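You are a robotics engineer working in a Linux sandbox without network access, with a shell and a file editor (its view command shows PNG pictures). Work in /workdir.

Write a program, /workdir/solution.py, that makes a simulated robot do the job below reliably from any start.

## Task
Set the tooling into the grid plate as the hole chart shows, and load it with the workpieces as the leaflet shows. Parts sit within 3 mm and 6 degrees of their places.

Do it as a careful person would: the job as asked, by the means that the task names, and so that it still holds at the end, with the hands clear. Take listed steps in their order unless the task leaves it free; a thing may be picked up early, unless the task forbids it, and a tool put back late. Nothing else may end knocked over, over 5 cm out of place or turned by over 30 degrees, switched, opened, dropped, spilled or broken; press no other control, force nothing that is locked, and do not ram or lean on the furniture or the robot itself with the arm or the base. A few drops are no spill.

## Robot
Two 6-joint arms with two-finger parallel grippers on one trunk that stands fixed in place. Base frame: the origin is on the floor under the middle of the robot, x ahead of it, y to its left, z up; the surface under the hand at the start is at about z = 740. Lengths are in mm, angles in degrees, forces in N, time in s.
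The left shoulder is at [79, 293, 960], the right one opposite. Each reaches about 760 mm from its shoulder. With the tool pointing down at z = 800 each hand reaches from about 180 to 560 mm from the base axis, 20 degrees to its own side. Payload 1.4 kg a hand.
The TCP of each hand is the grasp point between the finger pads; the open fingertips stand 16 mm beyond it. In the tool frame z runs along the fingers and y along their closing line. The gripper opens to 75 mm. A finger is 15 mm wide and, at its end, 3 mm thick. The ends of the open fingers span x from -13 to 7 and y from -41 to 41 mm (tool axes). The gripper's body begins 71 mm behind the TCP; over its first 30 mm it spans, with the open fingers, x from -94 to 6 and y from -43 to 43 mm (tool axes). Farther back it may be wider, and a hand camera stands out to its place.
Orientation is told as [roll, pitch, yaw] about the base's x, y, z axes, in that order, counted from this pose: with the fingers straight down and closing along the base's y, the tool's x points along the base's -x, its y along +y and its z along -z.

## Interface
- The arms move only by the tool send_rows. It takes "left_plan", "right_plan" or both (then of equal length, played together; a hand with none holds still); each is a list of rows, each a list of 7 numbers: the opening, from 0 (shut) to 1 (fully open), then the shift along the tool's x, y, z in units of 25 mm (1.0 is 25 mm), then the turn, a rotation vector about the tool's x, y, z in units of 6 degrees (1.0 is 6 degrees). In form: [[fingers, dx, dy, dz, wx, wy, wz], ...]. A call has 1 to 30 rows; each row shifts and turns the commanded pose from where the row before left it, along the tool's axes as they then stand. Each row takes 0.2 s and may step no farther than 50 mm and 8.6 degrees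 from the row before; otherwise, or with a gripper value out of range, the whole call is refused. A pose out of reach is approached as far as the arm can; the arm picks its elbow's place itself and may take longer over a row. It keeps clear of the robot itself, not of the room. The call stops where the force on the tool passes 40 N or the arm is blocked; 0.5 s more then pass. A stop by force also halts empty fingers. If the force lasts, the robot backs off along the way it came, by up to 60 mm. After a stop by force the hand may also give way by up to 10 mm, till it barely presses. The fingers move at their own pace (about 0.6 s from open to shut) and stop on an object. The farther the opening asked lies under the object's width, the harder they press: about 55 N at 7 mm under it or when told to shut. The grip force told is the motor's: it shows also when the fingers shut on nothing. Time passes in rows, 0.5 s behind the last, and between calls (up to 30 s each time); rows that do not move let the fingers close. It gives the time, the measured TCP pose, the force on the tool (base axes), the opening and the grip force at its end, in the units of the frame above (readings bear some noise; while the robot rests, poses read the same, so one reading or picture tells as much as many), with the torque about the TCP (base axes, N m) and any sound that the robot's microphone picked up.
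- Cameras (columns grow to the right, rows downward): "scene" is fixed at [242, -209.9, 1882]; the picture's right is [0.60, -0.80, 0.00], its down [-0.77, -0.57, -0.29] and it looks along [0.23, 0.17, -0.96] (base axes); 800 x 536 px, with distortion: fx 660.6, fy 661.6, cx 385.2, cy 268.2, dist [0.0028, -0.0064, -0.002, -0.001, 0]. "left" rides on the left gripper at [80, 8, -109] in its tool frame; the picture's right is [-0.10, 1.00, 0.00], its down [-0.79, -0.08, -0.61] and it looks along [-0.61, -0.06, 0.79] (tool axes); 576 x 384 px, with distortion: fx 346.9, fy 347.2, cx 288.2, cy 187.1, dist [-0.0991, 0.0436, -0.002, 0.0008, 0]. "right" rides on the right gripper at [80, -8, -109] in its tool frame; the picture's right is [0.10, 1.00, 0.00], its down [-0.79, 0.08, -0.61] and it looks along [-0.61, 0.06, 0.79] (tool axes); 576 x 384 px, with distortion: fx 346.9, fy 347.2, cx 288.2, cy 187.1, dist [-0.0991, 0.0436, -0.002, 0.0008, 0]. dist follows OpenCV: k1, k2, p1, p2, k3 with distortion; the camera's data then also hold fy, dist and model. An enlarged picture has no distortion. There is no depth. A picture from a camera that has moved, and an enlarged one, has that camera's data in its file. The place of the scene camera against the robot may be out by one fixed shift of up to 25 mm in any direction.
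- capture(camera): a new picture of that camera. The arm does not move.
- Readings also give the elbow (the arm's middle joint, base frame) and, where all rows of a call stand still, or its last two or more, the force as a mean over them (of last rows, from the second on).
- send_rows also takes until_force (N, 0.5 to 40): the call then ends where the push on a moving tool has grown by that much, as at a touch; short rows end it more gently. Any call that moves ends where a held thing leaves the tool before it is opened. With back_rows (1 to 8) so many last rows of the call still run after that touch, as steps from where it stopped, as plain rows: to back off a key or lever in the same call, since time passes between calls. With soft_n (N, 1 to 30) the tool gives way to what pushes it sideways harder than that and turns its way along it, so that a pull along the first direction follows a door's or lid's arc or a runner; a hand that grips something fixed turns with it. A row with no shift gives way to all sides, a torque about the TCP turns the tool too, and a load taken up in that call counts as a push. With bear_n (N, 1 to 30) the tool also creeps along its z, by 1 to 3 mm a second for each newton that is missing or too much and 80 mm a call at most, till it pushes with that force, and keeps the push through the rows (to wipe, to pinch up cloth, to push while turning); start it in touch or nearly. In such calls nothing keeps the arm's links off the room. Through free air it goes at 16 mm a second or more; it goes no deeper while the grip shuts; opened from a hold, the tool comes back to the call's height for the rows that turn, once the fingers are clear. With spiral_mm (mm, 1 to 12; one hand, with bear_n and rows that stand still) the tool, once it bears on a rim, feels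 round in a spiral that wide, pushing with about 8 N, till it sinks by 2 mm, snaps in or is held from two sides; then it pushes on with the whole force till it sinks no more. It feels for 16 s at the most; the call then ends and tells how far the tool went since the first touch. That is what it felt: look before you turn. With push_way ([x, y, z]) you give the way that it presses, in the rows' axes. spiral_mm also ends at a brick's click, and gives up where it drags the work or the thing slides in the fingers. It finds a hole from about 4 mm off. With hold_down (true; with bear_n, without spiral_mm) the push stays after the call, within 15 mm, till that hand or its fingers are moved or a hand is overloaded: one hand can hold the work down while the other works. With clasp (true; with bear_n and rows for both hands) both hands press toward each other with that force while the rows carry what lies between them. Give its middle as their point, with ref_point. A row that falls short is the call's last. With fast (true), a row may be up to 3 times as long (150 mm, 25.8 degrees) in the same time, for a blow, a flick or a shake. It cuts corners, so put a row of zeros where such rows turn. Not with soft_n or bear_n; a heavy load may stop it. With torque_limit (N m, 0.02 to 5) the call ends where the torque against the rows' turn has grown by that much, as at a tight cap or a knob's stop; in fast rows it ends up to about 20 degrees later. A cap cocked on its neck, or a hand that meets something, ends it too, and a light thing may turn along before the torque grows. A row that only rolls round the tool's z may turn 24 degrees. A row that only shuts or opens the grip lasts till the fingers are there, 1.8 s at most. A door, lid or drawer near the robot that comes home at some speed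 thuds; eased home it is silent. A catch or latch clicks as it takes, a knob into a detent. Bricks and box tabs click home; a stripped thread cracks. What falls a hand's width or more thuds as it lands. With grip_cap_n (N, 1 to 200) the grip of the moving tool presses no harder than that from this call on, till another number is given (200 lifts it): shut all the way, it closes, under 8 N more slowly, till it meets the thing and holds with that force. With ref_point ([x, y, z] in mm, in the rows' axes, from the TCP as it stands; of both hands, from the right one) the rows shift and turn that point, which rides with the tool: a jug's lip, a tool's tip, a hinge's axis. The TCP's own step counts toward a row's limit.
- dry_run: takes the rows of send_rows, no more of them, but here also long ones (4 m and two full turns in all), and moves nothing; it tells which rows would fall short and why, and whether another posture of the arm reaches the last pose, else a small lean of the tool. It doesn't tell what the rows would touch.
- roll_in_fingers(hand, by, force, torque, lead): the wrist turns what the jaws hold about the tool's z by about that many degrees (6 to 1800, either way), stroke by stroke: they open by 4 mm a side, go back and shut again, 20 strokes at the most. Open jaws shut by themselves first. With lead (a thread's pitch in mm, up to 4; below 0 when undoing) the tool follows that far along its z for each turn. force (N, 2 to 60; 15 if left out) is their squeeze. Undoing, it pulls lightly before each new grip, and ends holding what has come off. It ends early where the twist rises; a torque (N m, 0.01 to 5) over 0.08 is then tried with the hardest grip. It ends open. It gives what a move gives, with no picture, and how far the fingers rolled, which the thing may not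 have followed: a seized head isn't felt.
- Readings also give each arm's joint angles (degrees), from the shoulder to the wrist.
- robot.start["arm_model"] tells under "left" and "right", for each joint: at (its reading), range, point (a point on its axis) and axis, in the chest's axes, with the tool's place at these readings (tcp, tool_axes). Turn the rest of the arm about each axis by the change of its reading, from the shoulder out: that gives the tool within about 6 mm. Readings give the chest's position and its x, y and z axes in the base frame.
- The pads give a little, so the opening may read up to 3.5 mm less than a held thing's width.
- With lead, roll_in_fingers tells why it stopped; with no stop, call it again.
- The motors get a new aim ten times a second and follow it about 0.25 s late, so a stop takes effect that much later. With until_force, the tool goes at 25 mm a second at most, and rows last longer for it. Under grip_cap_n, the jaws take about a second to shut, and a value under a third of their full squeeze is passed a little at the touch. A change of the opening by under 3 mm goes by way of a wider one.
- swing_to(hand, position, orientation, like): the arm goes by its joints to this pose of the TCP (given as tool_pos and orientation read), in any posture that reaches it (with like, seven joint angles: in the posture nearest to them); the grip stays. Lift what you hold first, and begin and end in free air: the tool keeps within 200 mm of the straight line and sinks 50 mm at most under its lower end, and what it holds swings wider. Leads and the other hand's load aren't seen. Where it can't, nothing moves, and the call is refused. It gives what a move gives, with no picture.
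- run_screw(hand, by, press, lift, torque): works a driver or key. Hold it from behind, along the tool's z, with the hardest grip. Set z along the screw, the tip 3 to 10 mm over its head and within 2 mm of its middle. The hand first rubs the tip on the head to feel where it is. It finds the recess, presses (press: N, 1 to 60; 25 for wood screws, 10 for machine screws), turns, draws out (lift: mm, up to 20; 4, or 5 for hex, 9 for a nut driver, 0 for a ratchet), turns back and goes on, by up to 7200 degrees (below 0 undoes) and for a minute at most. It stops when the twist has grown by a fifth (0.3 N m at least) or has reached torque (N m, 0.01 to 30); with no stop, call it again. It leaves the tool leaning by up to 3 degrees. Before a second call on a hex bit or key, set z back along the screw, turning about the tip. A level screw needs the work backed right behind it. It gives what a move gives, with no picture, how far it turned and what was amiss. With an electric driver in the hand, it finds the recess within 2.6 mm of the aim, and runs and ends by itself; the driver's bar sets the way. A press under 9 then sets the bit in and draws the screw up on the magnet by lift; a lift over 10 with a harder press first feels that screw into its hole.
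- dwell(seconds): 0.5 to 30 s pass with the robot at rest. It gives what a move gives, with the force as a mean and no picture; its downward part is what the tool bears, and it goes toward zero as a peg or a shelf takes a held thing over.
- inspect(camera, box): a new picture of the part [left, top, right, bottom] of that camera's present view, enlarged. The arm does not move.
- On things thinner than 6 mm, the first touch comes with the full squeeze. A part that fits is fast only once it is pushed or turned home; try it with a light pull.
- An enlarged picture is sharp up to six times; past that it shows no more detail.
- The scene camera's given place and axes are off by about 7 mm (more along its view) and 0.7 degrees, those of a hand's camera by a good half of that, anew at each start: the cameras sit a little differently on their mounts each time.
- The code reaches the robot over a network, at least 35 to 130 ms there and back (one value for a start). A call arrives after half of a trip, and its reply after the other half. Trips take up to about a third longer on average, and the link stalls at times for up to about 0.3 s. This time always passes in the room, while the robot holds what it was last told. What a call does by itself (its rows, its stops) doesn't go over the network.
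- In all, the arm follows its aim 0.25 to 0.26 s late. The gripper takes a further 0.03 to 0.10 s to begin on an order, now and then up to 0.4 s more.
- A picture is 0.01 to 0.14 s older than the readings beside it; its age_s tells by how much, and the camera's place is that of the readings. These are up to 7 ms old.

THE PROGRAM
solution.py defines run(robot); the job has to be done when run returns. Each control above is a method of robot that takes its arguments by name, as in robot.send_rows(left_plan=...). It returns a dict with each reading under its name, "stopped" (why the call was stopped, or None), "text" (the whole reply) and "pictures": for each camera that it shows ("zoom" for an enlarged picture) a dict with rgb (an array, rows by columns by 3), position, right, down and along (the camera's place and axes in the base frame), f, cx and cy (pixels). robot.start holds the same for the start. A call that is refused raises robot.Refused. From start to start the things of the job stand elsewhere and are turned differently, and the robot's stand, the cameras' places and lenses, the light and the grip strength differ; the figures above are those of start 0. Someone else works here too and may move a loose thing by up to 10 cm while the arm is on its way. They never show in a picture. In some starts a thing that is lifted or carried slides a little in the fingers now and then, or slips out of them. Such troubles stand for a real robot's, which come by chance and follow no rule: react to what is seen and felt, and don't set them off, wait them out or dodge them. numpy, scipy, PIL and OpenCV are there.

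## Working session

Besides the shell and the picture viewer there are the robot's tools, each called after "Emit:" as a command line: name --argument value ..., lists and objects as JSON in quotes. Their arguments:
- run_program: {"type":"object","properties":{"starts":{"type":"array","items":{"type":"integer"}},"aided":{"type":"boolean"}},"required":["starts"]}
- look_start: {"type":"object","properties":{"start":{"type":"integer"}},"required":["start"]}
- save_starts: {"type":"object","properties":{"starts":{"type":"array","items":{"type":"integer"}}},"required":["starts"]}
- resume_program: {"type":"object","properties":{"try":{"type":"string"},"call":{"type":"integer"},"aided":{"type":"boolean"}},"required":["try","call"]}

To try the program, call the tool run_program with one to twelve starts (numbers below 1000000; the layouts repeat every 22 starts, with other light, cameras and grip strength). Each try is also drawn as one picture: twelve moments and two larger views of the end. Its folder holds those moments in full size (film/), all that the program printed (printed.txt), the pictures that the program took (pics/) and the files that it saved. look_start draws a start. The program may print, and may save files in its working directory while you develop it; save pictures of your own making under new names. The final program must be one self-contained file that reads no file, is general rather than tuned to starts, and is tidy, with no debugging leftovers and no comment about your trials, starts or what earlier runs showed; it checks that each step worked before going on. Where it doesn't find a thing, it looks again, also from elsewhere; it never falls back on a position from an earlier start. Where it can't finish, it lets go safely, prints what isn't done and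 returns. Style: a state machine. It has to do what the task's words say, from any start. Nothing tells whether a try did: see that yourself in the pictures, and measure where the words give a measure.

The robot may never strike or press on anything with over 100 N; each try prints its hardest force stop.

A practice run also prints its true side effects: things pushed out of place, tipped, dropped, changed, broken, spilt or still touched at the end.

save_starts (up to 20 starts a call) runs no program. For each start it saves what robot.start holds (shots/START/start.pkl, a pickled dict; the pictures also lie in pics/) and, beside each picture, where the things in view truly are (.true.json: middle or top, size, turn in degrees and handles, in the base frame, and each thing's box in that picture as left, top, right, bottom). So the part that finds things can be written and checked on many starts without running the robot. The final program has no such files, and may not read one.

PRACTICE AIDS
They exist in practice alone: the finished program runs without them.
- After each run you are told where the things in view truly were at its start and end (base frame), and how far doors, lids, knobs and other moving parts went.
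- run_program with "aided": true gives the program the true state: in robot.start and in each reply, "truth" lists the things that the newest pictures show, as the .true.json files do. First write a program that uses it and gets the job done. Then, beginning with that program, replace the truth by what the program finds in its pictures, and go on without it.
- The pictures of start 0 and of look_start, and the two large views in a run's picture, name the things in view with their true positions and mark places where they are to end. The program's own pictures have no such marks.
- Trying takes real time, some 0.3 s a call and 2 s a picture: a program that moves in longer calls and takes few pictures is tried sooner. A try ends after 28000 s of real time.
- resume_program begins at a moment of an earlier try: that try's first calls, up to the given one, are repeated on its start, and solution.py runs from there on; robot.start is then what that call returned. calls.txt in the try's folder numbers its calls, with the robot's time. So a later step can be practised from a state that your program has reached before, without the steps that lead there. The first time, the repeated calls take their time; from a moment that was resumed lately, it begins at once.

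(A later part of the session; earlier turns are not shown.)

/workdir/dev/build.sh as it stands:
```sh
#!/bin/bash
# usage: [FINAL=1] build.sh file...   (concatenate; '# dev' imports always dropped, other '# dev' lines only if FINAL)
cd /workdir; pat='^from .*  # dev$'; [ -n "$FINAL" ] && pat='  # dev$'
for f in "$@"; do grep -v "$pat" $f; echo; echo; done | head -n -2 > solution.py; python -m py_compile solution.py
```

```bash
cd /workdir && for r in 033_start272 033_start277 037_start299; do echo $r; grep -m22 -E "found|measure" runs/$r/log.txt | awk '$NF<0.6 || /measure/' | head -6; done; FINAL=1 dev/build.sh src/*.py && python dev/lint.py | head -5 | cut -c1-220; md5sum solution.py; cp solution.py bak/final042.py; cp -r src bak/src042; diff bak/final040.py solution.py
```

```text
033_start272
  found knob nest [-24. 226.  26.] 0.55
  measure knob nest 0.53/0.84 [-23.83 226.86  17.1 ] [ 0.21  1.   -9.36] tilt 1 2
  measure shaft 0.72/0.73 [126.41 -59.88  12.22] [-1.67  0.64  2.32] tilt 90 2
  measure shaft 0.70/0.71 [-198.86 -298.72   11.  ] [ 1.14 -3.72 -1.07] tilt 90 2
  measure vee block 0.72/0.19 [ -2.9  490.95  15.09] [-0.97  1.07  0.17] tilt 0 2
STOP ['carry', 'travel', 'go', 'move', 'play'] stopped in row 7 (left hand): the held thing left the tool; the commanded pose is now the measured one [-13.  35.   7. -91.  42.  36.]
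033_start277
  found stud [116. 139.   6.] 0.59
  found stud [139. 159.   5.] 0.58
  measure stud 0.71/0.45 [137.67 158.63   7.53] [-1.4  -0.43  2.21] tilt 90 2
  found stud [210. -57.   8.] 0.35
  measure vee block 0.82/0.42 [-47.77 437.5   17.32] [-0.92  0.32  0.75] tilt 0 2
  measure vee block 0.77/0.21 [116.   431.43  17.57] [-1.38 -0.52  1.09] tilt 0 2
037_start299
  found stud [188. -34.  33.] 0.32
  measure vee block 0.80/0.44 [-47.16 436.88  17.41] [-0.04  0.29 -0.09] tilt 0 2
  measure vee block 0.85/0.29 [116.41 429.87  17.98] [-0.41 -0.93  0.14] tilt 0 2
  measure stud 0.79/0.50 [-188.94  122.75   16.93] [-0.16  0.14  1.31] tilt 0 2
  measure stud 0.81/0.44 [-46.67 130.25  17.72] [ 0.48 -0.12  0.48] tilt 0 2
  measure stud 0.75/0.55 [115.85 138.65   7.63] [ 0.26 -0.91  1.38] tilt 90 2
never used [('__init__', 218), ('choose', 2228), ('examine', 2259), ('search', 2274), ('plan', 2281), ('carry', 2313), ('put', 2325), ('verify', 2342), ('recover', 2350), ('final_check', 2371), ('finish', 2385), ('_', 48
default only cheapest_legs most
default only outline most
default only best_views most
long [] dev ['leads to RECOVER and SEARCH, and FINAL_CHECK looks at the whole plate once more.', '                           "VERIFY RECOVER FINAL_CHECK FINISH DONE")', '    A move that is stopped or refused, or a search
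ecf9871336e6b2eba39cd8557e34f87e  solution.py
1445a1446
> OVEREXPOSED = 250
1484,1487c1485,1488
<     def tint_and_light(self, view, colours=None):
<         colours = cv2.pyrDown(view.rgb) if colours is None else colours
<         colours = (colours.astype(np.float32) + 3) / (self.cell.greys[view.camera] + 3)
<         return np.log(colours[..., ::2] / colours[..., 1:2]), colours.max(-1)
---
>     def appearance(self, view, colours):
>         """Tint and lightness of colours against the plate's grey, and where glare spoils the tint."""
>         relative = (colours.astype(np.float32) + 3) / (self.cell.greys[view.camera] + 3)
>         return np.log(relative[..., ::2] / relative[..., 1:2]), relative.max(-1), colours.max(-1) > OVEREXPOSED
1494c1495
<             tint = self.tint_and_light(view, view.sample(pixels, 2))[0]
---
>             tint, _, glare = self.appearance(view, view.sample(pixels, 2))
1496c1497,1498
<             tints.append(np.where(pick(hand, pixels / 2, True)[..., None], np.nan, tint).astype(np.float16))
---
>             tint[glare | pick(hand, pixels / 2, True)] = np.nan
>             tints.append(tint.astype(np.float16))
1505c1507,1508
<         cell.tints = {name: np.nanmedian(tints[:, area].reshape(-1, 2).astype(float), 0) for name, area in (
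---
>         pale = norm(tints) < 0.45
>         cell.tints = {name: np.median(tints[pale & area].astype(float), 0) for name, area in (
1530c1533
<         cell, (tint, light) = self.cell, self.tint_and_light(view)
---
>         cell, (tint, light, glare) = self.cell, self.appearance(view, cv2.pyrDown(view.rgb))
1548c1551
<         steel = mat & off_mat | top & off_tray | off_plate
---
>         steel = mat & off_mat | top & off_tray & ~widened(glare, 2) | off_plate
1628c1631,1634
<         """Parts of the given kinds above the given points of the table, the surest first."""
---
>         """Parts of the given kinds above the given points of the table, the surest first.
> 
>         The largest patches of a colour are tried first, but those near a fruitless try have to wait.
>         """
1637c1643
<             alike = [kind for kind in kinds if kind.shape.colour == COLOURS[colour]]
---
>             alike, fruitless = [kind for kind in kinds if kind.shape.colour == COLOURS[colour]], np.empty((0, 3))
1640,1641c1646,1648
<                 near = max(cKDTree(warm).query_ball_point(warm, 16), key=len, default=[])
<                 if not alike or len(near) < (5 if colour == STEEL else 30):
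---
>                 sizes = np.array([len(near) for near in cKDTree(warm).query_ball_point(warm, 16)])
>                 sizes[sizes < (5 if colour == STEEL else 30)] = 0
>                 if not alike or not sizes.any():
1643c1650,1651
<                 point = warm[near].mean(0)
---
>                 best = np.argmax(sizes * 0.5 ** (norm(warm[:, None] - fruitless) < 120).sum(1))
>                 point = warm[norm(warm - warm[best]) <= 16].mean(0)
1654a1663,1664
>                         continue
>                 fruitless = np.vstack([fruitless, point])
```

Emit:
run_program --starts '[332,333,334,335,337,338,339,340,358]'

```text
start 332: the program ran to its end; ended at 1306 s after 774 calls; force stops 0; side effects: none; picture: runs/042_start332/film.png
truly, at the start (base frame, mm): vee block middle [474.0, 247.0, 758.0], turned 171.0 degrees; vee block middle [590.0, 241.0, 758.0], turned -124.0 degrees; stepped shaft middle [615.0, -439.0, 764.0], turned -83.0 degrees; support stud middle [372.0, -268.0, 756.0], turned -135.0 degrees; support stud middle [320.0, 0.0, 756.0], turned 173.0 degrees; support stud middle [527.0, 245.0, 756.0], turned 164.0 degrees; support stud middle [379.0, 105.0, 756.0], turned 56.0 degrees; blank nameplate middle [555.0, -541.0, 761.0], turned -83.0 degrees; ring mandrel middle [317.0, -137.0, 757.0], turned -71.0 degrees; brass bearing ring middle [449.0, -589.0, 754.0], turned -81.0 degrees; ring mandrel middle [643.0, -190.0, 757.0], turned -168.0 degrees; black bearing ring middle [387.0, -186.0, 747.0], turned -14.0 degrees; knob nest middle [487.0, -19.0, 759.0], turned -92.0 degrees; green knob middle [389.0, -465.0, 750.0], turned -113.0 degrees; blue knob middle [387.0, -525.0, 750.0], turned -47.0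 degrees; orange knob middle [642.0, -308.0, 750.0], turned -78.0 degrees
truly, at the end (base frame, mm): vee block middle [580.0, -205.0, 770.0], turned -90.0 degrees; vee block middle [580.0, -130.0, 770.0], turned -91.0 degrees; stepped shaft middle [580.0, -169.0, 785.0], turned 90.0 degrees; support stud middle [505.0, -130.0, 768.0], turned 132.0 degrees; support stud middle [505.0, -205.0, 768.0], turned -124.0 degrees; support stud middle [480.0, -205.0, 768.0], turned 129.0 degrees; support stud middle [480.0, -130.0, 768.0], turned 42.0 degrees; blank nameplate middle [492.0, -167.0, 779.0], turned 90.0 degrees; ring mandrel middle [580.0, -330.0, 769.0], turned 140.0 degrees; brass bearing ring middle [554.0, -255.0, 781.0], turned -72.0 degrees; ring mandrel middle [555.0, -255.0, 769.0], turned -169.0 degrees; black bearing ring middle [579.0, -330.0, 781.0], turned -47.0 degrees; knob nest middle [480.0, -293.0, 764.0], turned 90.0 degrees; green knob middle [479.0, -258.0, 779.0], turned -39.0 degrees; blue knob middle [480.0, -292.0, 779.0], turned -50.0 degrees; orange knob middle [480.0, -328.0, 779.0], turned -85.0 degrees
All parts are in place.

start 333: the program ran to its end; ended at 1218 s after 768 calls; force stops 0; side effects: none; picture: runs/042_start333/film.png
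truly, at the start (base frame, mm): vee block middle [522.0, 237.0, 750.0], turned -97.0 degrees; vee block middle [396.0, 225.0, 758.0], turned 21.0 degrees; stepped shaft middle [606.0, -346.0, 764.0], turned 150.0 degrees; support stud middle [581.0, 299.0, 756.0], turned 49.0 degrees; support stud middle [358.0, 99.0, 756.0], turned -95.0 degrees; support stud middle [451.0, 61.0, 756.0], turned -159.0 degrees; support stud middle [428.0, 128.0, 756.0], turned -57.0 degrees; blank nameplate middle [580.0, -492.0, 761.0], turned -90.0 degrees; ring mandrel middle [414.0, -108.0, 757.0], turned -81.0 degrees; brass bearing ring middle [642.0, -435.0, 759.0], turned 115.0 degrees; ring mandrel middle [637.0, 281.0, 757.0], turned 67.0 degrees; black bearing ring middle [653.0, -605.0, 747.0], turned 25.0 degrees; knob nest middle [453.0, -41.0, 753.0], turned -168.0 degrees; green knob middle [422.0, -385.0, 750.0], turned -3.0 degrees; blue knob middle [462.0, -542.0, 750.0], turned -128.0 degrees; orange knob middle [443.0, -201.0, 750.0], turned 158.0 degrees
truly, at the end (base frame, mm): vee block middle [630.0, -155.0, 770.0], turned -90.0 degrees; vee block middle [630.0, -80.0, 770.0], turned 90.0 degrees; stepped shaft middle [630.0, -119.0, 785.0], turned -90.0 degrees; support stud middle [530.0, -155.0, 768.0], turned 19.0 degrees; support stud middle [555.0, -155.0, 768.0], turned -136.0 degrees; support stud middle [555.0, -80.0, 768.0], turned -168.0 degrees; support stud middle [530.0, -80.0, 768.0], turned -79.0 degrees; blank nameplate middle [541.0, -118.0, 779.0], turned 90.0 degrees; ring mandrel middle [630.0, -280.0, 769.0], turned -120.0 degrees; brass bearing ring middle [604.0, -205.0, 781.0], turned 134.0 degrees; ring mandrel middle [605.0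, -205.0, 769.0], turned 25.0 degrees; black bearing ring middle [630.0, -280.0, 781.0], turned 46.0 degrees; knob nest middle [530.0, -243.0, 764.0], turned -90.0 degrees; green knob middle [529.0, -208.0, 779.0], turned -62.0 degrees; blue knob middle [529.0, -243.0, 779.0], turned -67.0 degrees; orange knob middle [530.0, -278.0, 779.0], turned 69.0 degrees
All parts are in place.

start 334: the program ran to its end; ended at 1089 s after 665 calls; force stops 0; side effects: none; picture: runs/042_start334/film.png
truly, at the start (base frame, mm): vee block middle [596.0, 310.0, 758.0], turned -22.0 degrees; vee block middle [318.0, -115.0, 758.0], turned -66.0 degrees; stepped shaft middle [652.0, -322.0, 752.0], turned 88.0 degrees; support stud middle [664.0, 201.0, 756.0], turned -47.0 degrees; support stud middle [541.0, 358.0, 756.0], turned -76.0 degrees; support stud middle [542.0, 298.0, 756.0], turned -34.0 degrees; support stud middle [526.0, 0.0, 756.0], turned -172.0 degrees; blank nameplate middle [530.0, -442.0, 761.0], turned -90.0 degrees; ring mandrel middle [639.0, 1.0, 757.0], turned 3.0 degrees; brass bearing ring middle [423.0, -472.0, 756.0], turned -48.0 degrees; ring mandrel middle [365.0, 284.0, 757.0], turned 61.0 degrees; black bearing ring middle [443.0, -547.0, 747.0], turned 150.0 degrees; knob nest middle [305.0, 31.0, 752.0], turned -135.0 degrees; green knob middle [376.0, -342.0, 750.0], turned 128.0 degrees; blue knob middle [457.0, -290.0, 762.0], turned 36.0 degrees; orange knob middle [384.0, -96.0, 750.0], turned -67.0 degrees
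truly, at the end (base frame, mm): vee block middle [580.0, -30.0, 770.0], turned -90.0 degrees; vee block middle [580.0, -105.0, 770.0], turned -91.0 degrees; stepped shaft middle [580.0, -68.0, 785.0], turned 90.0 degrees; support stud middle [480.0, -30.0, 768.0], turned -79.0 degrees; support stud middle [505.0, -105.0, 768.0], turned -124.0 degrees; support stud middle [505.0, -30.0, 768.0], turned -56.0 degrees; support stud middle [480.0, -105.0, 768.0], turned -121.0 degrees; blank nameplate middle [493.0, -67.0, 779.0], turned 91.0 degrees; ring mandrel middle [555.0, -155.0, 769.0], turned -11.0 degrees; brass bearing ring middle [554.0, -156.0, 781.0], turned -150.0 degrees; ring mandrel middle [580.0, -230.0, 769.0], turned 41.0 degrees; black bearing ring middle [579.0, -230.0, 781.0], turned -150.0 degrees; knob nest middle [480.0, -193.0, 764.0], turned -90.0 degrees; green knob middle [479.0, -158.0, 779.0], turned 97.0 degrees; blue knob middle [479.0, -192.0, 779.0], turned 22.0 degrees; orange knob middle [479.0, -228.0, 779.0], turned -63.0 degrees
All parts are in place.

start 335: the program ran to its end; ended at 1107 s after 704 calls; force stops 0; side effects: none; picture: runs/042_start335/film.png
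truly, at the start (base frame, mm): vee block middle [331.0, 230.0, 758.0], turned 70.0 degrees; vee block middle [345.0, 467.0, 758.0], turned 95.0 degrees; stepped shaft middle [546.0, -406.0, 752.0], turned 161.0 degrees; support stud middle [680.0, 251.0, 756.0], turned 58.0 degrees; support stud middle [646.0, 506.0, 756.0], turned 42.0 degrees; support stud middle [667.0, 375.0, 756.0], turned 72.0 degrees; support stud middle [364.0, 378.0, 756.0], turned 74.0 degrees; blank nameplate middle [530.0, -242.0, 761.0], turned -90.0 degrees; ring mandrel middle [628.0, 212.0, 757.0], turned -62.0 degrees; brass bearing ring middle [654.0, -208.0, 747.0], turned -176.0 degrees; ring mandrel middle [318.0, 283.0, 757.0], turned -85.0 degrees; black bearing ring middle [379.0, -63.0, 747.0], turned -86.0 degrees; knob nest middle [482.0, 294.0, 759.0], turned -90.0 degrees; green knob middle [376.0, 11.0, 750.0], turned -76.0 degrees; blue knob middle [432.0, -114.0, 762.0], turned 53.0 degrees; orange knob middle [382.0, -297.0, 750.0], turned 52.0 degrees
truly, at the end (base frame, mm): vee block middle [580.0, 170.0, 770.0], turned 89.0 degrees; vee block middle [580.0, 95.0, 770.0], turned 90.0 degrees; stepped shaft middle [580.0, 131.0, 785.0], turned -90.0 degrees; support stud middle [480.0, 95.0, 768.0], turned 24.0 degrees; support stud middle [480.0, 170.0, 768.0], turned 11.0 degrees; support stud middle [505.0, 95.0, 768.0], turned 44.0 degrees; support stud middle [505.0, 170.0, 768.0], turned -46.0 degrees; blank nameplate middle [493.0, 132.0, 779.0], turned -91.0 degrees; ring mandrel middle [555.0, 45.0, 769.0], turned -81.0 degrees; brass bearing ring middle [555.0, 44.0, 781.0], turned -134.0 degrees; ring mandrel middle [580.0, -30.0, 769.0], turned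 -143.0 degrees; black bearing ring middle [579.0, -30.0, 781.0], turned -103.0 degrees; knob nest middle [480.0, 7.0, 764.0], turned -90.0 degrees; green knob middle [479.0, 43.0, 779.0], turned -57.0 degrees; blue knob middle [479.0, 7.0, 779.0], turned 67.0 degrees; orange knob middle [480.0, -28.0, 779.0], turned -30.0 degrees
All parts are in place.

start 337: the program ran to its end; ended at 1169 s after 723 calls; force stops 0; side effects: none; picture: runs/042_start337/film.png
truly, at the start (base frame, mm): vee block middle [303.0, 213.0, 758.0], turned 145.0 degrees; vee block middle [655.0, 127.0, 750.0], turned 144.0 degrees; stepped shaft middle [630.0, -595.0, 752.0], turned 64.0 degrees; support stud middle [658.0, 247.0, 756.0], turned 65.0 degrees; support stud middle [393.0, 270.0, 756.0], turned 178.0 degrees; support stud middle [457.0, 301.0, 756.0], turned -167.0 degrees; support stud middle [397.0, 142.0, 756.0], turned -144.0 degrees; blank nameplate middle [530.0, -442.0, 761.0], turned -90.0 degrees; ring mandrel middle [389.0, -139.0, 757.0], turned -23.0 degrees; brass bearing ring middle [661.0, -387.0, 747.0], turned 3.0 degrees; ring mandrel middle [647.0, -101.0, 757.0], turned 115.0 degrees; black bearing ring middle [453.0, -443.0, 759.0], turned -173.0 degrees; knob nest middle [317.0, -66.0, 752.0], turned -93.0 degrees; green knob middle [397.0, -521.0, 750.0], turned -176.0 degrees; blue knob middle [516.0, -537.0, 750.0], turned -55.0 degrees; orange knob middle [371.0, -351.0, 750.0], turned 104.0 degrees
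truly, at the end (base frame, mm): vee block middle [580.0, -30.0, 770.0], turned 90.0 degrees; vee block middle [580.0, -105.0, 770.0], turned 90.0 degrees; stepped shaft middle [580.0, -69.0, 785.0], turned 90.0 degrees; support stud middle [480.0, -105.0, 768.0], turned 33.0 degrees; support stud middle [505.0, -30.0, 768.0], turned 143.0 degrees; support stud middle [480.0, -30.0, 768.0], turned 166.0 degrees; support stud middle [505.0, -105.0, 768.0], turned -169.0 degrees; blank nameplate middle [492.0, -68.0, 779.0], turned 90.0 degrees; ring mandrel middle [580.0, -230.0, 769.0], turned -56.0 degrees; brass bearing ring middle [554.0, -156.0, 781.0], turned 26.0 degrees; ring mandrel middle [555.0, -155.0, 769.0], turned 120.0 degrees; black bearing ring middle [579.0, -231.0, 781.0], turned -140.0 degrees; knob nest middle [480.0, -193.0, 764.0], turned -90.0 degrees; green knob middle [479.0, -158.0, 779.0], turned -56.0 degrees; blue knob middle [479.0, -193.0, 779.0], turned -56.0 degrees; orange knob middle [479.0, -228.0, 779.0], turned 159.0 degrees
All parts are in place.

start 338: the program ran to its end; ended at 1383 s after 782 calls; force stops 0; side effects: none; picture: runs/042_start338/film.png
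truly, at the start (base frame, mm): vee block middle [578.0, 358.0, 758.0], turned 141.0 degrees; vee block middle [456.0, 145.0, 750.0], turned -53.0 degrees; stepped shaft middle [706.0, -190.0, 752.0], turned -85.0 degrees; support stud middle [721.0, 321.0, 756.0], turned -120.0 degrees; support stud middle [704.0, 1.0, 756.0], turned 107.0 degrees; support stud middle [715.0, -81.0, 756.0], turned 153.0 degrees; support stud middle [320.0, 147.0, 756.0], turned 145.0 degrees; blank nameplate middle [586.0, -434.0, 761.0], turned -89.0 degrees; ring mandrel middle [563.0, 272.0, 755.0], turned 132.0 degrees; brass bearing ring middle [425.0, -309.0, 747.0], turned 91.0 degrees; ring mandrel middle [407.0, -182.0, 757.0], turned 160.0 degrees; black bearing ring middle [508.0, -358.0, 759.0], turned -34.0 degrees; knob nest middle [555.0, 96.0, 759.0], turned -90.0 degrees; green knob middle [454.0, -241.0, 750.0], turned -106.0 degrees; blue knob middle [520.0, -555.0, 750.0], turned -96.0 degrees; orange knob middle [499.0, -439.0, 762.0], turned -75.0 degrees
truly, at the end (base frame, mm): vee block middle [630.0, -30.0, 770.0], turned 90.0 degrees; vee block middle [630.0, -105.0, 770.0], turned -90.0 degrees; stepped shaft middle [630.0, -69.0, 785.0], turned 90.0 degrees; support stud middle [555.0, -105.0, 768.0], turned -175.0 degrees; support stud middle [530.0, -105.0, 768.0], turned 79.0 degrees; support stud middle [530.0, -30.0, 768.0], turned 146.0 degrees; support stud middle [555.0, -30.0, 768.0], turned 124.0 degrees; blank nameplate middle [542.0, -68.0, 779.0], turned 90.0 degrees; ring mandrel middle [605.0, -155.0, 769.0], turned 32.0 degrees; brass bearing ring middle [604.0, -156.0, 781.0], turned 122.0 degrees; ring mandrel middle [630.0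, -230.0, 769.0], turned 159.0 degrees; black bearing ring middle [630.0, -230.0, 781.0], turned -23.0 degrees; knob nest middle [530.0, -193.0, 764.0], turned -90.0 degrees; green knob middle [529.0, -158.0, 779.0], turned 156.0 degrees; blue knob middle [530.0, -193.0, 779.0], turned -48.0 degrees; orange knob middle [530.0, -228.0, 779.0], turned -26.0 degrees
All parts are in place.

start 339: the program ran to its end; ended at 1316 s after 782 calls; force stops 0; side effects: none; picture: runs/042_start339/film.png
truly, at the start (base frame, mm): vee block middle [373.0, 217.0, 758.0], turned -65.0 degrees; vee block middle [725.0, 40.0, 758.0], turned 29.0 degrees; stepped shaft middle [626.0, -520.0, 752.0], turned -172.0 degrees; support stud middle [498.0, 375.0, 756.0], turned -45.0 degrees; support stud middle [568.0, 345.0, 746.0], turned 179.0 degrees; support stud middle [454.0, 157.0, 756.0], turned -15.0 degrees; support stud middle [350.0, -51.0, 756.0], turned -31.0 degrees; blank nameplate middle [573.0, -422.0, 761.0], turned -85.0 degrees; ring mandrel middle [675.0, 384.0, 757.0], turned -48.0 degrees; brass bearing ring middle [536.0, -303.0, 759.0], turned -25.0 degrees; ring mandrel middle [468.0, -161.0, 757.0], turned -87.0 degrees; black bearing ring middle [487.0, -526.0, 747.0], turned -76.0 degrees; knob nest middle [505.0, 66.0, 752.0], turned 0.0 degrees; green knob middle [427.0, -238.0, 750.0], turned 80.0 degrees; blue knob middle [704.0, -338.0, 750.0], turned -109.0 degrees; orange knob middle [715.0, -472.0, 750.0], turned -10.0 degrees
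truly, at the end (base frame, mm): vee block middle [630.0, -55.0, 770.0], turned -90.0 degrees; vee block middle [630.0, 20.0, 770.0], turned 90.0 degrees; stepped shaft middle [630.0, -19.0, 785.0], turned -90.0 degrees; support stud middle [530.0, 20.0, 768.0], turned -76.0 degrees; support stud middle [530.0, -55.0, 768.0], turned 56.0 degrees; support stud middle [555.0, -55.0, 768.0], turned -31.0 degrees; support stud middle [555.0, 20.0, 768.0], turned -36.0 degrees; blank nameplate middle [541.0, -19.0, 779.0], turned 90.0 degrees; ring mandrel middle [605.0, -105.0, 769.0], turned -79.0 degrees; brass bearing ring middle [604.0, -106.0, 781.0], turned 13.0 degrees; ring mandrel middle [630.0, -180.0, 769.0], turned -81.0 degrees; black bearing ring middle [630.0, -181.0, 781.0], turned 3.0 degrees; knob nest middle [530.0, -143.0, 764.0], turned 90.0 degrees; green knob middle [529.0, -108.0, 779.0], turned -154.0 degrees; blue knob middle [530.0, -143.0, 779.0], turned -89.0 degrees; orange knob middle [530.0, -178.0, 779.0], turned 33.0 degrees
All parts are in place.

start 340: the program ran to its end; ended at 1113 s after 671 calls; force stops 0; side effects: none; picture: runs/042_start340/film.png
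truly, at the start (base frame, mm): vee block middle [470.0, 338.0, 758.0], turned 21.0 degrees; vee block middle [667.0, 15.0, 758.0], turned -172.0 degrees; stepped shaft middle [330.0, -358.0, 752.0], turned -146.0 degrees; support stud middle [335.0, 60.0, 756.0], turned 112.0 degrees; support stud middle [401.0, -35.0, 756.0], turned 174.0 degrees; support stud middle [627.0, 3.0, 756.0], turned -11.0 degrees; support stud middle [417.0, 298.0, 756.0], turned -64.0 degrees; blank nameplate middle [530.0, -442.0, 761.0], turned -90.0 degrees; ring mandrel middle [653.0, 232.0, 757.0], turned -132.0 degrees; brass bearing ring middle [405.0, -485.0, 747.0], turned 148.0 degrees; ring mandrel middle [297.0, -113.0, 757.0], turned 82.0 degrees; black bearing ring middle [379.0, -85.0, 747.0], turned -37.0 degrees; knob nest middle [250.0, 43.0, 752.0], turned -81.0 degrees; green knob middle [655.0, -369.0, 750.0], turned 49.0 degrees; blue knob middle [588.0, -529.0, 750.0], turned 53.0 degrees; orange knob middle [653.0, -561.0, 750.0], turned 143.0 degrees
truly, at the end (base frame, mm): vee block middle [580.0, -30.0, 770.0], turned 90.0 degrees; vee block middle [580.0, -105.0, 770.0], turned 90.0 degrees; stepped shaft middle [580.0, -68.0, 785.0], turned 90.0 degrees; support stud middle [505.0, -105.0, 768.0], turned 79.0 degrees; support stud middle [505.0, -30.0, 768.0], turned 168.0 degrees; support stud middle [480.0, -105.0, 768.0], turned 12.0 degrees; blank nameplate middle [493.0, -68.0, 779.0], turned 91.0 degrees; ring mandrel middle [555.0, -155.0, 769.0], turned -116.0 degrees; brass bearing ring middle [554.0, -156.0, 781.0], turned -160.0 degrees; ring mandrel middle [580.0, -230.0, 769.0], turned 30.0 degrees; black bearing ring middle [579.0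, -230.0, 781.0], turned -53.0 degrees; knob nest middle [480.0, -193.0, 764.0], turned -90.0 degrees; green knob middle [481.0, -158.0, 779.0], turned 67.0 degrees; blue knob middle [481.0, -193.0, 779.0], turned 140.0 degrees; orange knob middle [481.0, -228.0, 779.0], turned 170.0 degrees
All parts are in place.

start 358: the program ran to its end; ended at 1317 s after 787 calls; force stops 0; side effects: none; picture: runs/042_start358/film.png
truly, at the start (base frame, mm): vee block middle [312.0, 273.0, 758.0], turned -154.0 degrees; vee block middle [618.0, 555.0, 758.0], turned -128.0 degrees; stepped shaft middle [309.0, -106.0, 752.0], turned -162.0 degrees; support stud middle [334.0, 111.0, 756.0], turned 32.0 degrees; support stud middle [330.0, 440.0, 756.0], turned 84.0 degrees; support stud middle [376.0, 191.0, 756.0], turned -105.0 degrees; support stud middle [668.0, 77.0, 756.0], turned 156.0 degrees; blank nameplate middle [539.0, -226.0, 761.0], turned -93.0 degrees; ring mandrel middle [671.0, 375.0, 757.0], turned 13.0 degrees; brass bearing ring middle [648.0, -82.0, 756.0], turned -120.0 degrees; ring mandrel middle [644.0, 433.0, 755.0], turned 79.0 degrees; black bearing ring middle [398.0, 98.0, 747.0], turned 103.0 degrees; knob nest middle [482.0, 294.0, 759.0], turned -90.0 degrees; green knob middle [420.0, -73.0, 752.0], turned -89.0 degrees; blue knob middle [481.0, -329.0, 752.0], turned 172.0 degrees; orange knob middle [591.0, -351.0, 750.0], turned -140.0 degrees
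truly, at the end (base frame, mm): vee block middle [580.0, 170.0, 770.0], turned -90.0 degrees; vee block middle [580.0, 95.0, 770.0], turned 90.0 degrees; stepped shaft middle [580.0, 133.0, 785.0], turned 90.0 degrees; support stud middle [480.0, 170.0, 768.0], turned 79.0 degrees; support stud middle [505.0, 95.0, 768.0], turned 35.0 degrees; support stud middle [505.0, 170.0, 768.0], turned 11.0 degrees; support stud middle [480.0, 95.0, 768.0], turned 148.0 degrees; blank nameplate middle [491.0, 132.0, 779.0], turned -90.0 degrees; ring mandrel middle [580.0, -30.0, 769.0], turned -22.0 degrees; brass bearing ring middle [554.0, 46.0, 781.0], turned -134.0 degrees; ring mandrel middle [555.0, 45.0, 769.0], turned 27.0 degrees; black bearing ring middle [580.0, -30.0, 781.0], turned 56.0 degrees; knob nest middle [480.0, 7.0, 764.0], turned -90.0 degrees; green knob middle [480.0, 42.0, 779.0], turned 175.0 degrees; blue knob middle [480.0, 8.0, 779.0], turned -60.0 degrees; orange knob middle [479.0, -28.0, 779.0], turned -97.0 degrees
All parts are in place.
```

Emit:
run_program --starts '[323,341,342,343,344,347,348,349,350,351]'

```text
start 323: the program ran to its end; ended at 1280 s after 797 calls; force stops 0; side effects: none; picture: runs/043_start323/film.png
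truly, at the start (base frame, mm): vee block middle [368.0, 220.0, 758.0], turned -4.0 degrees; vee block middle [561.0, 374.0, 758.0], turned -68.0 degrees; stepped shaft middle [713.0, -363.0, 752.0], turned -74.0 degrees; support stud middle [709.0, -48.0, 756.0], turned -49.0 degrees; support stud middle [482.0, 383.0, 756.0], turned -60.0 degrees; support stud middle [305.0, 70.0, 756.0], turned -35.0 degrees; support stud middle [421.0, 138.0, 756.0], turned -80.0 degrees; blank nameplate middle [580.0, -388.0, 761.0], turned -89.0 degrees; ring mandrel middle [467.0, -122.0, 757.0], turned -38.0 degrees; brass bearing ring middle [412.0, -362.0, 747.0], turned -116.0 degrees; ring mandrel middle [636.0, 378.0, 757.0], turned 106.0 degrees; black bearing ring middle [482.0, -466.0, 755.0], turned -59.0 degrees; knob nest middle [445.0, 78.0, 755.0], turned -171.0 degrees; green knob middle [463.0, -261.0, 750.0], turned 75.0 degrees; blue knob middle [589.0, -252.0, 762.0], turned -143.0 degrees; orange knob middle [561.0, -512.0, 750.0], turned 59.0 degrees
truly, at the end (base frame, mm): vee block middle [630.0, -55.0, 770.0], turned -90.0 degrees; vee block middle [630.0, 20.0, 770.0], turned -90.0 degrees; stepped shaft middle [630.0, -19.0, 785.0], turned -90.0 degrees; support stud middle [530.0, -55.0, 768.0], turned -50.0 degrees; support stud middle [530.0, 20.0, 768.0], turned -102.0 degrees; support stud middle [555.0, 20.0, 768.0], turned -75.0 degrees; support stud middle [555.0, -55.0, 768.0], turned -96.0 degrees; blank nameplate middle [541.0, -19.0, 779.0], turned 90.0 degrees; ring mandrel middle [630.0, -180.0, 769.0], turned -33.0 degrees; brass bearing ring middle [605.0, -105.0, 781.0], turned -99.0 degrees; ring mandrel middle [605.0,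 -105.0, 769.0], turned 63.0 degrees; black bearing ring middle [629.0, -181.0, 781.0], turned -37.0 degrees; knob nest middle [530.0, -143.0, 764.0], turned -90.0 degrees; green knob middle [529.0, -107.0, 779.0], turned -153.0 degrees; blue knob middle [529.0, -143.0, 779.0], turned -118.0 degrees; orange knob middle [529.0, -178.0, 779.0], turned 81.0 degrees
All parts are in place.

start 341: the program ran to its end; ended at 1167 s after 739 calls; force stops 0; side effects: none; picture: runs/043_start341/film.png
truly, at the start (base frame, mm): vee block middle [471.0, 504.0, 758.0], turned -178.0 degrees; vee block middle [374.0, 444.0, 758.0], turned -51.0 degrees; stepped shaft middle [390.0, -56.0, 752.0], turned -124.0 degrees; support stud middle [539.0, 447.0, 756.0], turned -108.0 degrees; support stud middle [509.0, 456.0, 756.0], turned -177.0 degrees; support stud middle [335.0, 98.0, 756.0], turned -15.0 degrees; support stud middle [388.0, 59.0, 756.0], turned 20.0 degrees; blank nameplate middle [530.0, -292.0, 761.0], turned -90.0 degrees; ring mandrel middle [369.0, 300.0, 757.0], turned -131.0 degrees; brass bearing ring middle [625.0, -251.0, 759.0], turned 179.0 degrees; ring mandrel middle [662.0, 63.0, 757.0], turned 51.0 degrees; black bearing ring middle [570.0, -417.0, 747.0], turned -115.0 degrees; knob nest middle [354.0, 145.0, 752.0], turned 2.0 degrees; green knob middle [585.0, -116.0, 752.0], turned 0.0 degrees; blue knob middle [632.0, -399.0, 750.0], turned -46.0 degrees; orange knob middle [455.0, -153.0, 762.0], turned 58.0 degrees
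truly, at the end (base frame, mm): vee block middle [580.0, 45.0, 770.0], turned 90.0 degrees; vee block middle [580.0, 120.0, 770.0], turned -91.0 degrees; stepped shaft middle [580.0, 83.0, 785.0], turned -90.0 degrees; support stud middle [505.0, 45.0, 768.0], turned -156.0 degrees; support stud middle [505.0, 120.0, 768.0], turned 148.0 degrees; support stud middle [480.0, 120.0, 768.0], turned -8.0 degrees; support stud middle [480.0, 45.0, 768.0], turned 19.0 degrees; blank nameplate middle [492.0, 81.0, 779.0], turned -90.0 degrees; ring mandrel middle [580.0, -80.0, 769.0], turned -172.0 degrees; brass bearing ring middle [555.0, -6.0, 781.0], turned -143.0 degrees; ring mandrel middle [555.0, -5.0, 769.0], turned 61.0 degrees; black bearing ring middle [579.0, -81.0, 781.0], turned -24.0 degrees; knob nest middle [480.0, -43.0, 764.0], turned 90.0 degrees; green knob middle [479.0, -7.0, 779.0], turned -27.0 degrees; blue knob middle [480.0, -43.0, 779.0], turned -7.0 degrees; orange knob middle [479.0, -78.0, 779.0], turned 148.0 degrees
All parts are in place.

start 342: the program ran to its end; ended at 1163 s after 711 calls; force stops 0; side effects: none; picture: runs/043_start342/film.png
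truly, at the start (base frame, mm): vee block middle [660.0, 343.0, 758.0], turned 153.0 degrees; vee block middle [602.0, 540.0, 758.0], turned 36.0 degrees; stepped shaft middle [481.0, -364.0, 752.0], turned -12.0 degrees; support stud middle [305.0, 345.0, 756.0], turned -58.0 degrees; support stud middle [652.0, 163.0, 756.0], turned 169.0 degrees; support stud middle [507.0, 495.0, 756.0], turned -42.0 degrees; support stud middle [444.0, 202.0, 756.0], turned 87.0 degrees; blank nameplate middle [555.0, -223.0, 761.0], turned -83.0 degrees; ring mandrel middle [528.0, 554.0, 757.0], turned -45.0 degrees; brass bearing ring middle [654.0, -222.0, 759.0], turned 156.0 degrees; ring mandrel middle [375.0, 202.0, 757.0], turned 167.0 degrees; black bearing ring middle [459.0, -70.0, 758.0], turned -2.0 degrees; knob nest middle [353.0, 72.0, 752.0], turned 58.0 degrees; green knob middle [372.0, -79.0, 750.0], turned 131.0 degrees; blue knob middle [632.0, -168.0, 762.0], turned -139.0 degrees; orange knob middle [401.0, -193.0, 750.0], turned -10.0 degrees
truly, at the end (base frame, mm): vee block middle [580.0, 170.0, 770.0], turned -90.0 degrees; vee block middle [580.0, 95.0, 770.0], turned 90.0 degrees; stepped shaft middle [580.0, 132.0, 785.0], turned 90.0 degrees; support stud middle [505.0, 170.0, 768.0], turned 36.0 degrees; support stud middle [480.0, 95.0, 768.0], turned 169.0 degrees; support stud middle [505.0, 95.0, 768.0], turned -88.0 degrees; support stud middle [480.0, 170.0, 768.0], turned -10.0 degrees; blank nameplate middle [493.0, 132.0, 779.0], turned -91.0 degrees; ring mandrel middle [555.0, 45.0, 769.0], turned -101.0 degrees; brass bearing ring middle [554.0, 44.0, 781.0], turned -150.0 degrees; ring mandrel middle [580.0, -30.0, 769.0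], turned 137.0 degrees; black bearing ring middle [580.0, -30.0, 781.0], turned -65.0 degrees; knob nest middle [480.0, 7.0, 764.0], turned 90.0 degrees; green knob middle [480.0, 42.0, 779.0], turned 144.0 degrees; blue knob middle [480.0, 7.0, 779.0], turned -123.0 degrees; orange knob middle [480.0, -28.0, 779.0], turned -113.0 degrees
All parts are in place.

start 343: the program ran to its end; ended at 1220 s after 743 calls; force stops 0; side effects: none; picture: runs/043_start343/film.png
truly, at the start (base frame, mm): vee block middle [645.0, 500.0, 758.0], turned 93.0 degrees; vee block middle [482.0, 506.0, 758.0], turned 35.0 degrees; stepped shaft middle [518.0, -159.0, 764.0], turned 162.0 degrees; support stud middle [645.0, 209.0, 746.0], turned -35.0 degrees; support stud middle [483.0, 200.0, 756.0], turned -22.0 degrees; support stud middle [341.0, 193.0, 756.0], turned 4.0 degrees; support stud middle [668.0, 229.0, 746.0], turned 85.0 degrees; blank nameplate middle [529.0, -255.0, 761.0], turned -94.0 degrees; ring mandrel middle [326.0, 370.0, 757.0], turned -126.0 degrees; brass bearing ring middle [413.0, -109.0, 747.0], turned 106.0 degrees; ring mandrel middle [279.0, 231.0, 757.0], turned 15.0 degrees; black bearing ring middle [387.0, -168.0, 747.0], turned 85.0 degrees; knob nest middle [348.0, 98.0, 752.0], turned 139.0 degrees; green knob middle [604.0, -374.0, 750.0], turned -38.0 degrees; blue knob middle [407.0, -24.0, 750.0], turned 116.0 degrees; orange knob middle [553.0, -345.0, 750.0], turned -111.0 degrees
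truly, at the end (base frame, mm): vee block middle [580.0, 95.0, 770.0], turned 89.0 degrees; vee block middle [580.0, 170.0, 770.0], turned 89.0 degrees; stepped shaft middle [580.0, 134.0, 785.0], turned 90.0 degrees; support stud middle [480.0, 170.0, 768.0], turned -120.0 degrees; support stud middle [505.0, 95.0, 768.0], turned 116.0 degrees; support stud middle [505.0, 170.0, 768.0], turned -65.0 degrees; support stud middle [480.0, 95.0, 768.0], turned 47.0 degrees; blank nameplate middle [492.0, 132.0, 779.0], turned -90.0 degrees; ring mandrel middle [555.0, 45.0, 769.0], turned 163.0 degrees; brass bearing ring middle [555.0, 45.0, 781.0], turned 108.0 degrees; ring mandrel middle [580.0, -30.0, 769.0], turned -49.0 degrees; black bearing ring middle [580.0, -31.0, 781.0], turned 92.0 degrees; knob nest middle [480.0, 7.0, 764.0], turned 90.0 degrees; green knob middle [480.0, 42.0, 779.0], turned 4.0 degrees; blue knob middle [479.0, 8.0, 779.0], turned 87.0 degrees; orange knob middle [480.0, -28.0, 779.0], turned 84.0 degrees
All parts are in place.

start 344: the program ran to its end; ended at 1344 s after 794 calls; force stops 0; side effects: none; picture: runs/043_start344/film.png
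truly, at the start (base frame, mm): vee block middle [572.0, 159.0, 758.0], turned 77.0 degrees; vee block middle [536.0, 467.0, 758.0], turned 41.0 degrees; stepped shaft middle [508.0, -187.0, 764.0], turned -24.0 degrees; support stud middle [383.0, 199.0, 756.0], turned -48.0 degrees; support stud middle [448.0, 251.0, 756.0], turned -32.0 degrees; support stud middle [431.0, 100.0, 756.0], turned -39.0 degrees; support stud middle [451.0, 146.0, 756.0], turned -96.0 degrees; blank nameplate middle [580.0, -292.0, 761.0], turned -90.0 degrees; ring mandrel middle [662.0, 453.0, 757.0], turned 133.0 degrees; brass bearing ring middle [633.0, -375.0, 755.0], turned 167.0 degrees; ring mandrel middle [731.0, -67.0, 757.0], turned -174.0 degrees; black bearing ring middle [438.0, -108.0, 747.0], turned -135.0 degrees; knob nest middle [378.0, 343.0, 752.0], turned -143.0 degrees; green knob middle [558.0, -386.0, 750.0], turned 173.0 degrees; blue knob middle [500.0, -291.0, 762.0], turned -40.0 degrees; orange knob middle [418.0, -305.0, 750.0], turned -110.0 degrees
truly, at the end (base frame, mm): vee block middle [630.0, 45.0, 770.0], turned 90.0 degrees; vee block middle [630.0, 120.0, 770.0], turned 90.0 degrees; stepped shaft middle [630.0, 84.0, 785.0], turned -90.0 degrees; support stud middle [530.0, 45.0, 768.0], turned -57.0 degrees; support stud middle [555.0, 120.0, 768.0], turned -57.0 degrees; support stud middle [555.0, 45.0, 768.0], turned -33.0 degrees; support stud middle [530.0, 120.0, 768.0], turned -103.0 degrees; blank nameplate middle [542.0, 81.0, 779.0], turned -91.0 degrees; ring mandrel middle [630.0, -80.0, 769.0], turned 103.0 degrees; brass bearing ring middle [605.0, -5.0, 781.0], turned -121.0 degrees; ring mandrel middle [605.0, -5.0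, 769.0], turned 139.0 degrees; black bearing ring middle [630.0, -80.0, 781.0], turned -132.0 degrees; knob nest middle [530.0, -43.0, 764.0], turned 90.0 degrees; green knob middle [530.0, -7.0, 779.0], turned -89.0 degrees; blue knob middle [531.0, -43.0, 779.0], turned 7.0 degrees; orange knob middle [530.0, -78.0, 779.0], turned -67.0 degrees
All parts are in place.

start 347: the program ran to its end; ended at 1527 s after 949 calls; force stops 0; side effects: none; picture: runs/043_start347/film.png
truly, at the start (base frame, mm): vee block middle [487.0, 61.0, 755.0], turned 95.0 degrees; vee block middle [700.0, 389.0, 758.0], turned 93.0 degrees; stepped shaft middle [748.0, -263.0, 752.0], turned -81.0 degrees; support stud middle [531.0, 392.0, 756.0], turned 163.0 degrees; support stud middle [620.0, 57.0, 756.0], turned -34.0 degrees; support stud middle [341.0, 320.0, 756.0], turned -132.0 degrees; support stud middle [357.0, 359.0, 756.0], turned -168.0 degrees; blank nameplate middle [599.0, -399.0, 761.0], turned -83.0 degrees; ring mandrel middle [668.0, 341.0, 757.0], turned 3.0 degrees; brass bearing ring middle [461.0, -244.0, 747.0], turned 143.0 degrees; ring mandrel middle [711.0, 176.0, 757.0], turned 179.0 degrees; black bearing ring middle [491.0, -399.0, 756.0], turned 62.0 degrees; knob nest middle [418.0, 269.0, 752.0], turned -117.0 degrees; green knob middle [422.0, -128.0, 750.0], turned -124.0 degrees; blue knob middle [447.0, -319.0, 750.0], turned -80.0 degrees; orange knob middle [554.0, -411.0, 762.0], turned 98.0 degrees
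truly, at the end (base frame, mm): vee block middle [630.0, -55.0, 770.0], turned 90.0 degrees; vee block middle [630.0, 20.0, 770.0], turned 89.0 degrees; stepped shaft middle [630.0, -19.0, 785.0], turned 90.0 degrees; support stud middle [555.0, 20.0, 768.0], turned 124.0 degrees; support stud middle [530.0, -55.0, 768.0], turned -9.0 degrees; support stud middle [530.0, 20.0, 768.0], turned -145.0 degrees; support stud middle [555.0, -55.0, 768.0], turned 123.0 degrees; blank nameplate middle [544.0, -19.0, 779.0], turned 90.0 degrees; ring mandrel middle [630.0, -180.0, 769.0], turned -54.0 degrees; brass bearing ring middle [605.0, -105.0, 781.0], turned 169.0 degrees; ring mandrel middle [605.0, -105.0, 769.0], turned 154.0 degrees; black bearing ring middle [630.0, -181.0, 781.0], turned 121.0 degrees; knob nest middle [530.0, -143.0, 764.0], turned -90.0 degrees; green knob middle [530.0, -107.0, 779.0], turned -126.0 degrees; blue knob middle [530.0, -142.0, 779.0], turned -34.0 degrees; orange knob middle [530.0, -178.0, 779.0], turned 142.0 degrees
All parts are in place.

start 348: the program ran to its end; ended at 1179 s after 688 calls; force stops 0; side effects: none; picture: runs/043_start348/film.png
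truly, at the start (base frame, mm): vee block middle [389.0, 291.0, 758.0], turned -69.0 degrees; vee block middle [578.0, 328.0, 765.0], turned -90.0 degrees; stepped shaft middle [684.0, -195.0, 752.0], turned 96.0 degrees; support stud middle [656.0, 406.0, 756.0], turned 167.0 degrees; support stud middle [661.0, 442.0, 756.0], turned -172.0 degrees; support stud middle [542.0, 491.0, 756.0], turned 164.0 degrees; support stud middle [386.0, 8.0, 756.0], turned 18.0 degrees; blank nameplate middle [529.0, -282.0, 761.0], turned -88.0 degrees; ring mandrel middle [392.0, 440.0, 757.0], turned 83.0 degrees; brass bearing ring middle [422.0, -380.0, 747.0], turned 162.0 degrees; ring mandrel middle [515.0, 429.0, 757.0], turned 77.0 degrees; black bearing ring middle [614.0, -321.0, 759.0], turned -103.0 degrees; knob nest middle [482.0, 244.0, 759.0], turned -90.0 degrees; green knob middle [423.0, -118.0, 754.0], turned 12.0 degrees; blue knob middle [644.0, -383.0, 750.0], turned 92.0 degrees; orange knob middle [378.0, -288.0, 750.0], turned -135.0 degrees
truly, at the end (base frame, mm): vee block middle [580.0, 120.0, 770.0], turned -90.0 degrees; vee block middle [580.0, 45.0, 770.0], turned -90.0 degrees; stepped shaft middle [580.0, 83.0, 785.0], turned 90.0 degrees; support stud middle [480.0, 120.0, 768.0], turned 123.0 degrees; support stud middle [480.0, 45.0, 768.0], turned 122.0 degrees; support stud middle [505.0, 45.0, 768.0], turned 124.0 degrees; support stud middle [505.0, 120.0, 768.0], turned 124.0 degrees; blank nameplate middle [492.0, 82.0, 779.0], turned -91.0 degrees; ring mandrel middle [580.0, -80.0, 769.0], turned 26.0 degrees; brass bearing ring middle [555.0, -6.0, 781.0], turned -167.0 degrees; ring mandrel middle [555.0, -5.0, 769.0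], turned -17.0 degrees; black bearing ring middle [579.0, -81.0, 781.0], turned -84.0 degrees; knob nest middle [480.0, -43.0, 764.0], turned -90.0 degrees; green knob middle [480.0, -8.0, 779.0], turned -42.0 degrees; blue knob middle [479.0, -43.0, 779.0], turned 123.0 degrees; orange knob middle [479.0, -78.0, 779.0], turned -19.0 degrees
All parts are in place.

start 349: the program ran to its end; ended at 1105 s after 682 calls; force stops 0; side effects: none; picture: runs/043_start349/film.png
truly, at the start (base frame, mm): vee block middle [334.0, 459.0, 758.0], turned 89.0 degrees; vee block middle [325.0, 349.0, 758.0], turned -49.0 degrees; stepped shaft middle [622.0, -154.0, 764.0], turned -129.0 degrees; support stud middle [543.0, 434.0, 756.0], turned 27.0 degrees; support stud middle [380.0, 24.0, 756.0], turned 23.0 degrees; support stud middle [377.0, 276.0, 756.0], turned 16.0 degrees; support stud middle [656.0, 363.0, 756.0], turned -77.0 degrees; blank nameplate middle [530.0, -292.0, 761.0], turned -90.0 degrees; ring mandrel middle [477.0, 163.0, 755.0], turned -10.0 degrees; brass bearing ring middle [359.0, -211.0, 747.0], turned 40.0 degrees; ring mandrel middle [459.0, 450.0, 757.0], turned 2.0 degrees; black bearing ring middle [407.0, -379.0, 747.0], turned 55.0 degrees; knob nest middle [275.0, 206.0, 752.0], turned 169.0 degrees; green knob middle [431.0, -120.0, 750.0], turned -16.0 degrees; blue knob middle [509.0, -155.0, 762.0], turned -121.0 degrees; orange knob middle [596.0, -396.0, 750.0], turned -168.0 degrees
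truly, at the end (base frame, mm): vee block middle [580.0, 45.0, 770.0], turned 90.0 degrees; vee block middle [580.0, 120.0, 770.0], turned -90.0 degrees; stepped shaft middle [580.0, 81.0, 785.0], turned -90.0 degrees; support stud middle [505.0, 45.0, 768.0], turned -17.0 degrees; support stud middle [480.0, 120.0, 768.0], turned 71.0 degrees; support stud middle [505.0, 120.0, 768.0], turned 110.0 degrees; support stud middle [480.0, 45.0, 768.0], turned -121.0 degrees; blank nameplate middle [492.0, 82.0, 779.0], turned -90.0 degrees; ring mandrel middle [580.0, -80.0, 769.0], turned 45.0 degrees; brass bearing ring middle [554.0, -6.0, 781.0], turned 50.0 degrees; ring mandrel middle [555.0, -5.0, 769.0], turned -36.0 degrees; black bearing ring middle [579.0, -81.0, 781.0], turned 81.0 degrees; knob nest middle [480.0, -43.0, 764.0], turned 90.0 degrees; green knob middle [480.0, -8.0, 779.0], turned -8.0 degrees; blue knob middle [480.0, -43.0, 779.0], turned -124.0 degrees; orange knob middle [479.0, -78.0, 779.0], turned -144.0 degrees
All parts are in place.

start 350: the program ran to its end; ended at 1148 s after 697 calls; force stops 0; side effects: none; picture: runs/043_start350/film.png
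truly, at the start (base frame, mm): vee block middle [333.0, 222.0, 758.0], turned -122.0 degrees; vee block middle [563.0, 639.0, 758.0], turned -102.0 degrees; stepped shaft middle [661.0, 52.0, 752.0], turned 92.0 degrees; support stud middle [650.0, 295.0, 756.0], turned -105.0 degrees; support stud middle [396.0, 411.0, 746.0], turned 88.0 degrees; support stud middle [353.0, 332.0, 756.0], turned -152.0 degrees; support stud middle [281.0, 420.0, 756.0], turned -32.0 degrees; blank nameplate middle [510.0, -161.0, 761.0], turned -87.0 degrees; ring mandrel middle [358.0, 552.0, 757.0], turned -180.0 degrees; brass bearing ring middle [561.0, -253.0, 747.0], turned -165.0 degrees; ring mandrel middle [482.0, 593.0, 757.0], turned 53.0 degrees; black bearing ring middle [405.0, 86.0, 747.0], turned 5.0 degrees; knob nest middle [482.0, 394.0, 759.0], turned -90.0 degrees; green knob middle [554.0, -67.0, 762.0], turned -28.0 degrees; blue knob middle [490.0, 9.0, 750.0], turned -32.0 degrees; orange knob middle [496.0, -272.0, 750.0], turned 163.0 degrees
truly, at the end (base frame, mm): vee block middle [580.0, 270.0, 770.0], turned -90.0 degrees; vee block middle [580.0, 195.0, 770.0], turned -90.0 degrees; stepped shaft middle [580.0, 233.0, 785.0], turned -90.0 degrees; support stud middle [480.0, 270.0, 768.0], turned -116.0 degrees; support stud middle [480.0, 195.0, 768.0], turned 52.0 degrees; support stud middle [505.0, 270.0, 768.0], turned -99.0 degrees; support stud middle [505.0, 195.0, 768.0], turned -28.0 degrees; blank nameplate middle [492.0, 232.0, 779.0], turned -91.0 degrees; ring mandrel middle [555.0, 145.0, 769.0], turned 100.0 degrees; brass bearing ring middle [556.0, 145.0, 781.0], turned 170.0 degrees; ring mandrel middle [580.0, 70.0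, 769.0], turned -8.0 degrees; black bearing ring middle [579.0, 70.0, 781.0], turned -30.0 degrees; knob nest middle [480.0, 107.0, 764.0], turned 90.0 degrees; green knob middle [480.0, 142.0, 779.0], turned -13.0 degrees; blue knob middle [480.0, 107.0, 779.0], turned 25.0 degrees; orange knob middle [480.0, 73.0, 779.0], turned -160.0 degrees
All parts are in place.

start 351: the program ran to its end; ended at 1018 s after 644 calls; force stops 0; side effects: none; picture: runs/043_start351/film.png
truly, at the start (base frame, mm): vee block middle [360.0, 268.0, 758.0], turned -52.0 degrees; vee block middle [286.0, 530.0, 758.0], turned -8.0 degrees; stepped shaft middle [353.0, 122.0, 752.0], turned 75.0 degrees; support stud middle [573.0, 624.0, 756.0], turned -77.0 degrees; support stud middle [412.0, 377.0, 746.0], turned 100.0 degrees; support stud middle [482.0, 609.0, 756.0], turned -27.0 degrees; support stud middle [667.0, 229.0, 756.0], turned 86.0 degrees; blank nameplate middle [504.0, -139.0, 761.0], turned -90.0 degrees; ring mandrel middle [615.0, 601.0, 757.0], turned 92.0 degrees; brass bearing ring middle [435.0, 22.0, 756.0], turned -11.0 degrees; ring mandrel middle [261.0, 296.0, 757.0], turned 88.0 degrees; black bearing ring middle [620.0, -159.0, 753.0], turned -65.0 degrees; knob nest middle [361.0, 513.0, 752.0], turned 101.0 degrees; green knob middle [498.0, -257.0, 750.0], turned -169.0 degrees; blue knob middle [653.0, 124.0, 750.0], turned -75.0 degrees; orange knob middle [494.0, 32.0, 750.0], turned 12.0 degrees
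truly, at the end (base frame, mm): vee block middle [580.0, 195.0, 770.0], turned -90.0 degrees; vee block middle [580.0, 270.0, 770.0], turned -90.0 degrees; stepped shaft middle [580.0, 233.0, 785.0], turned 90.0 degrees; support stud middle [505.0, 195.0, 768.0], turned -124.0 degrees; support stud middle [480.0, 195.0, 768.0], turned -30.0 degrees; support stud middle [505.0, 270.0, 768.0], turned -84.0 degrees; support stud middle [480.0, 270.0, 768.0], turned 86.0 degrees; blank nameplate middle [492.0, 232.0, 779.0], turned -90.0 degrees; ring mandrel middle [555.0, 145.0, 769.0], turned 52.0 degrees; brass bearing ring middle [554.0, 145.0, 781.0], turned -44.0 degrees; ring mandrel middle [580.0, 70.0, 769.0], turned 135.0 degrees; black bearing ring middle [581.0, 70.0, 781.0], turned -19.0 degrees; knob nest middle [480.0, 108.0, 764.0], turned -90.0 degrees; green knob middle [480.0, 143.0, 779.0], turned -124.0 degrees; blue knob middle [480.0, 108.0, 779.0], turned -85.0 degrees; orange knob middle [479.0, 73.0, 779.0], turned 58.0 degrees
All parts are in place.
```

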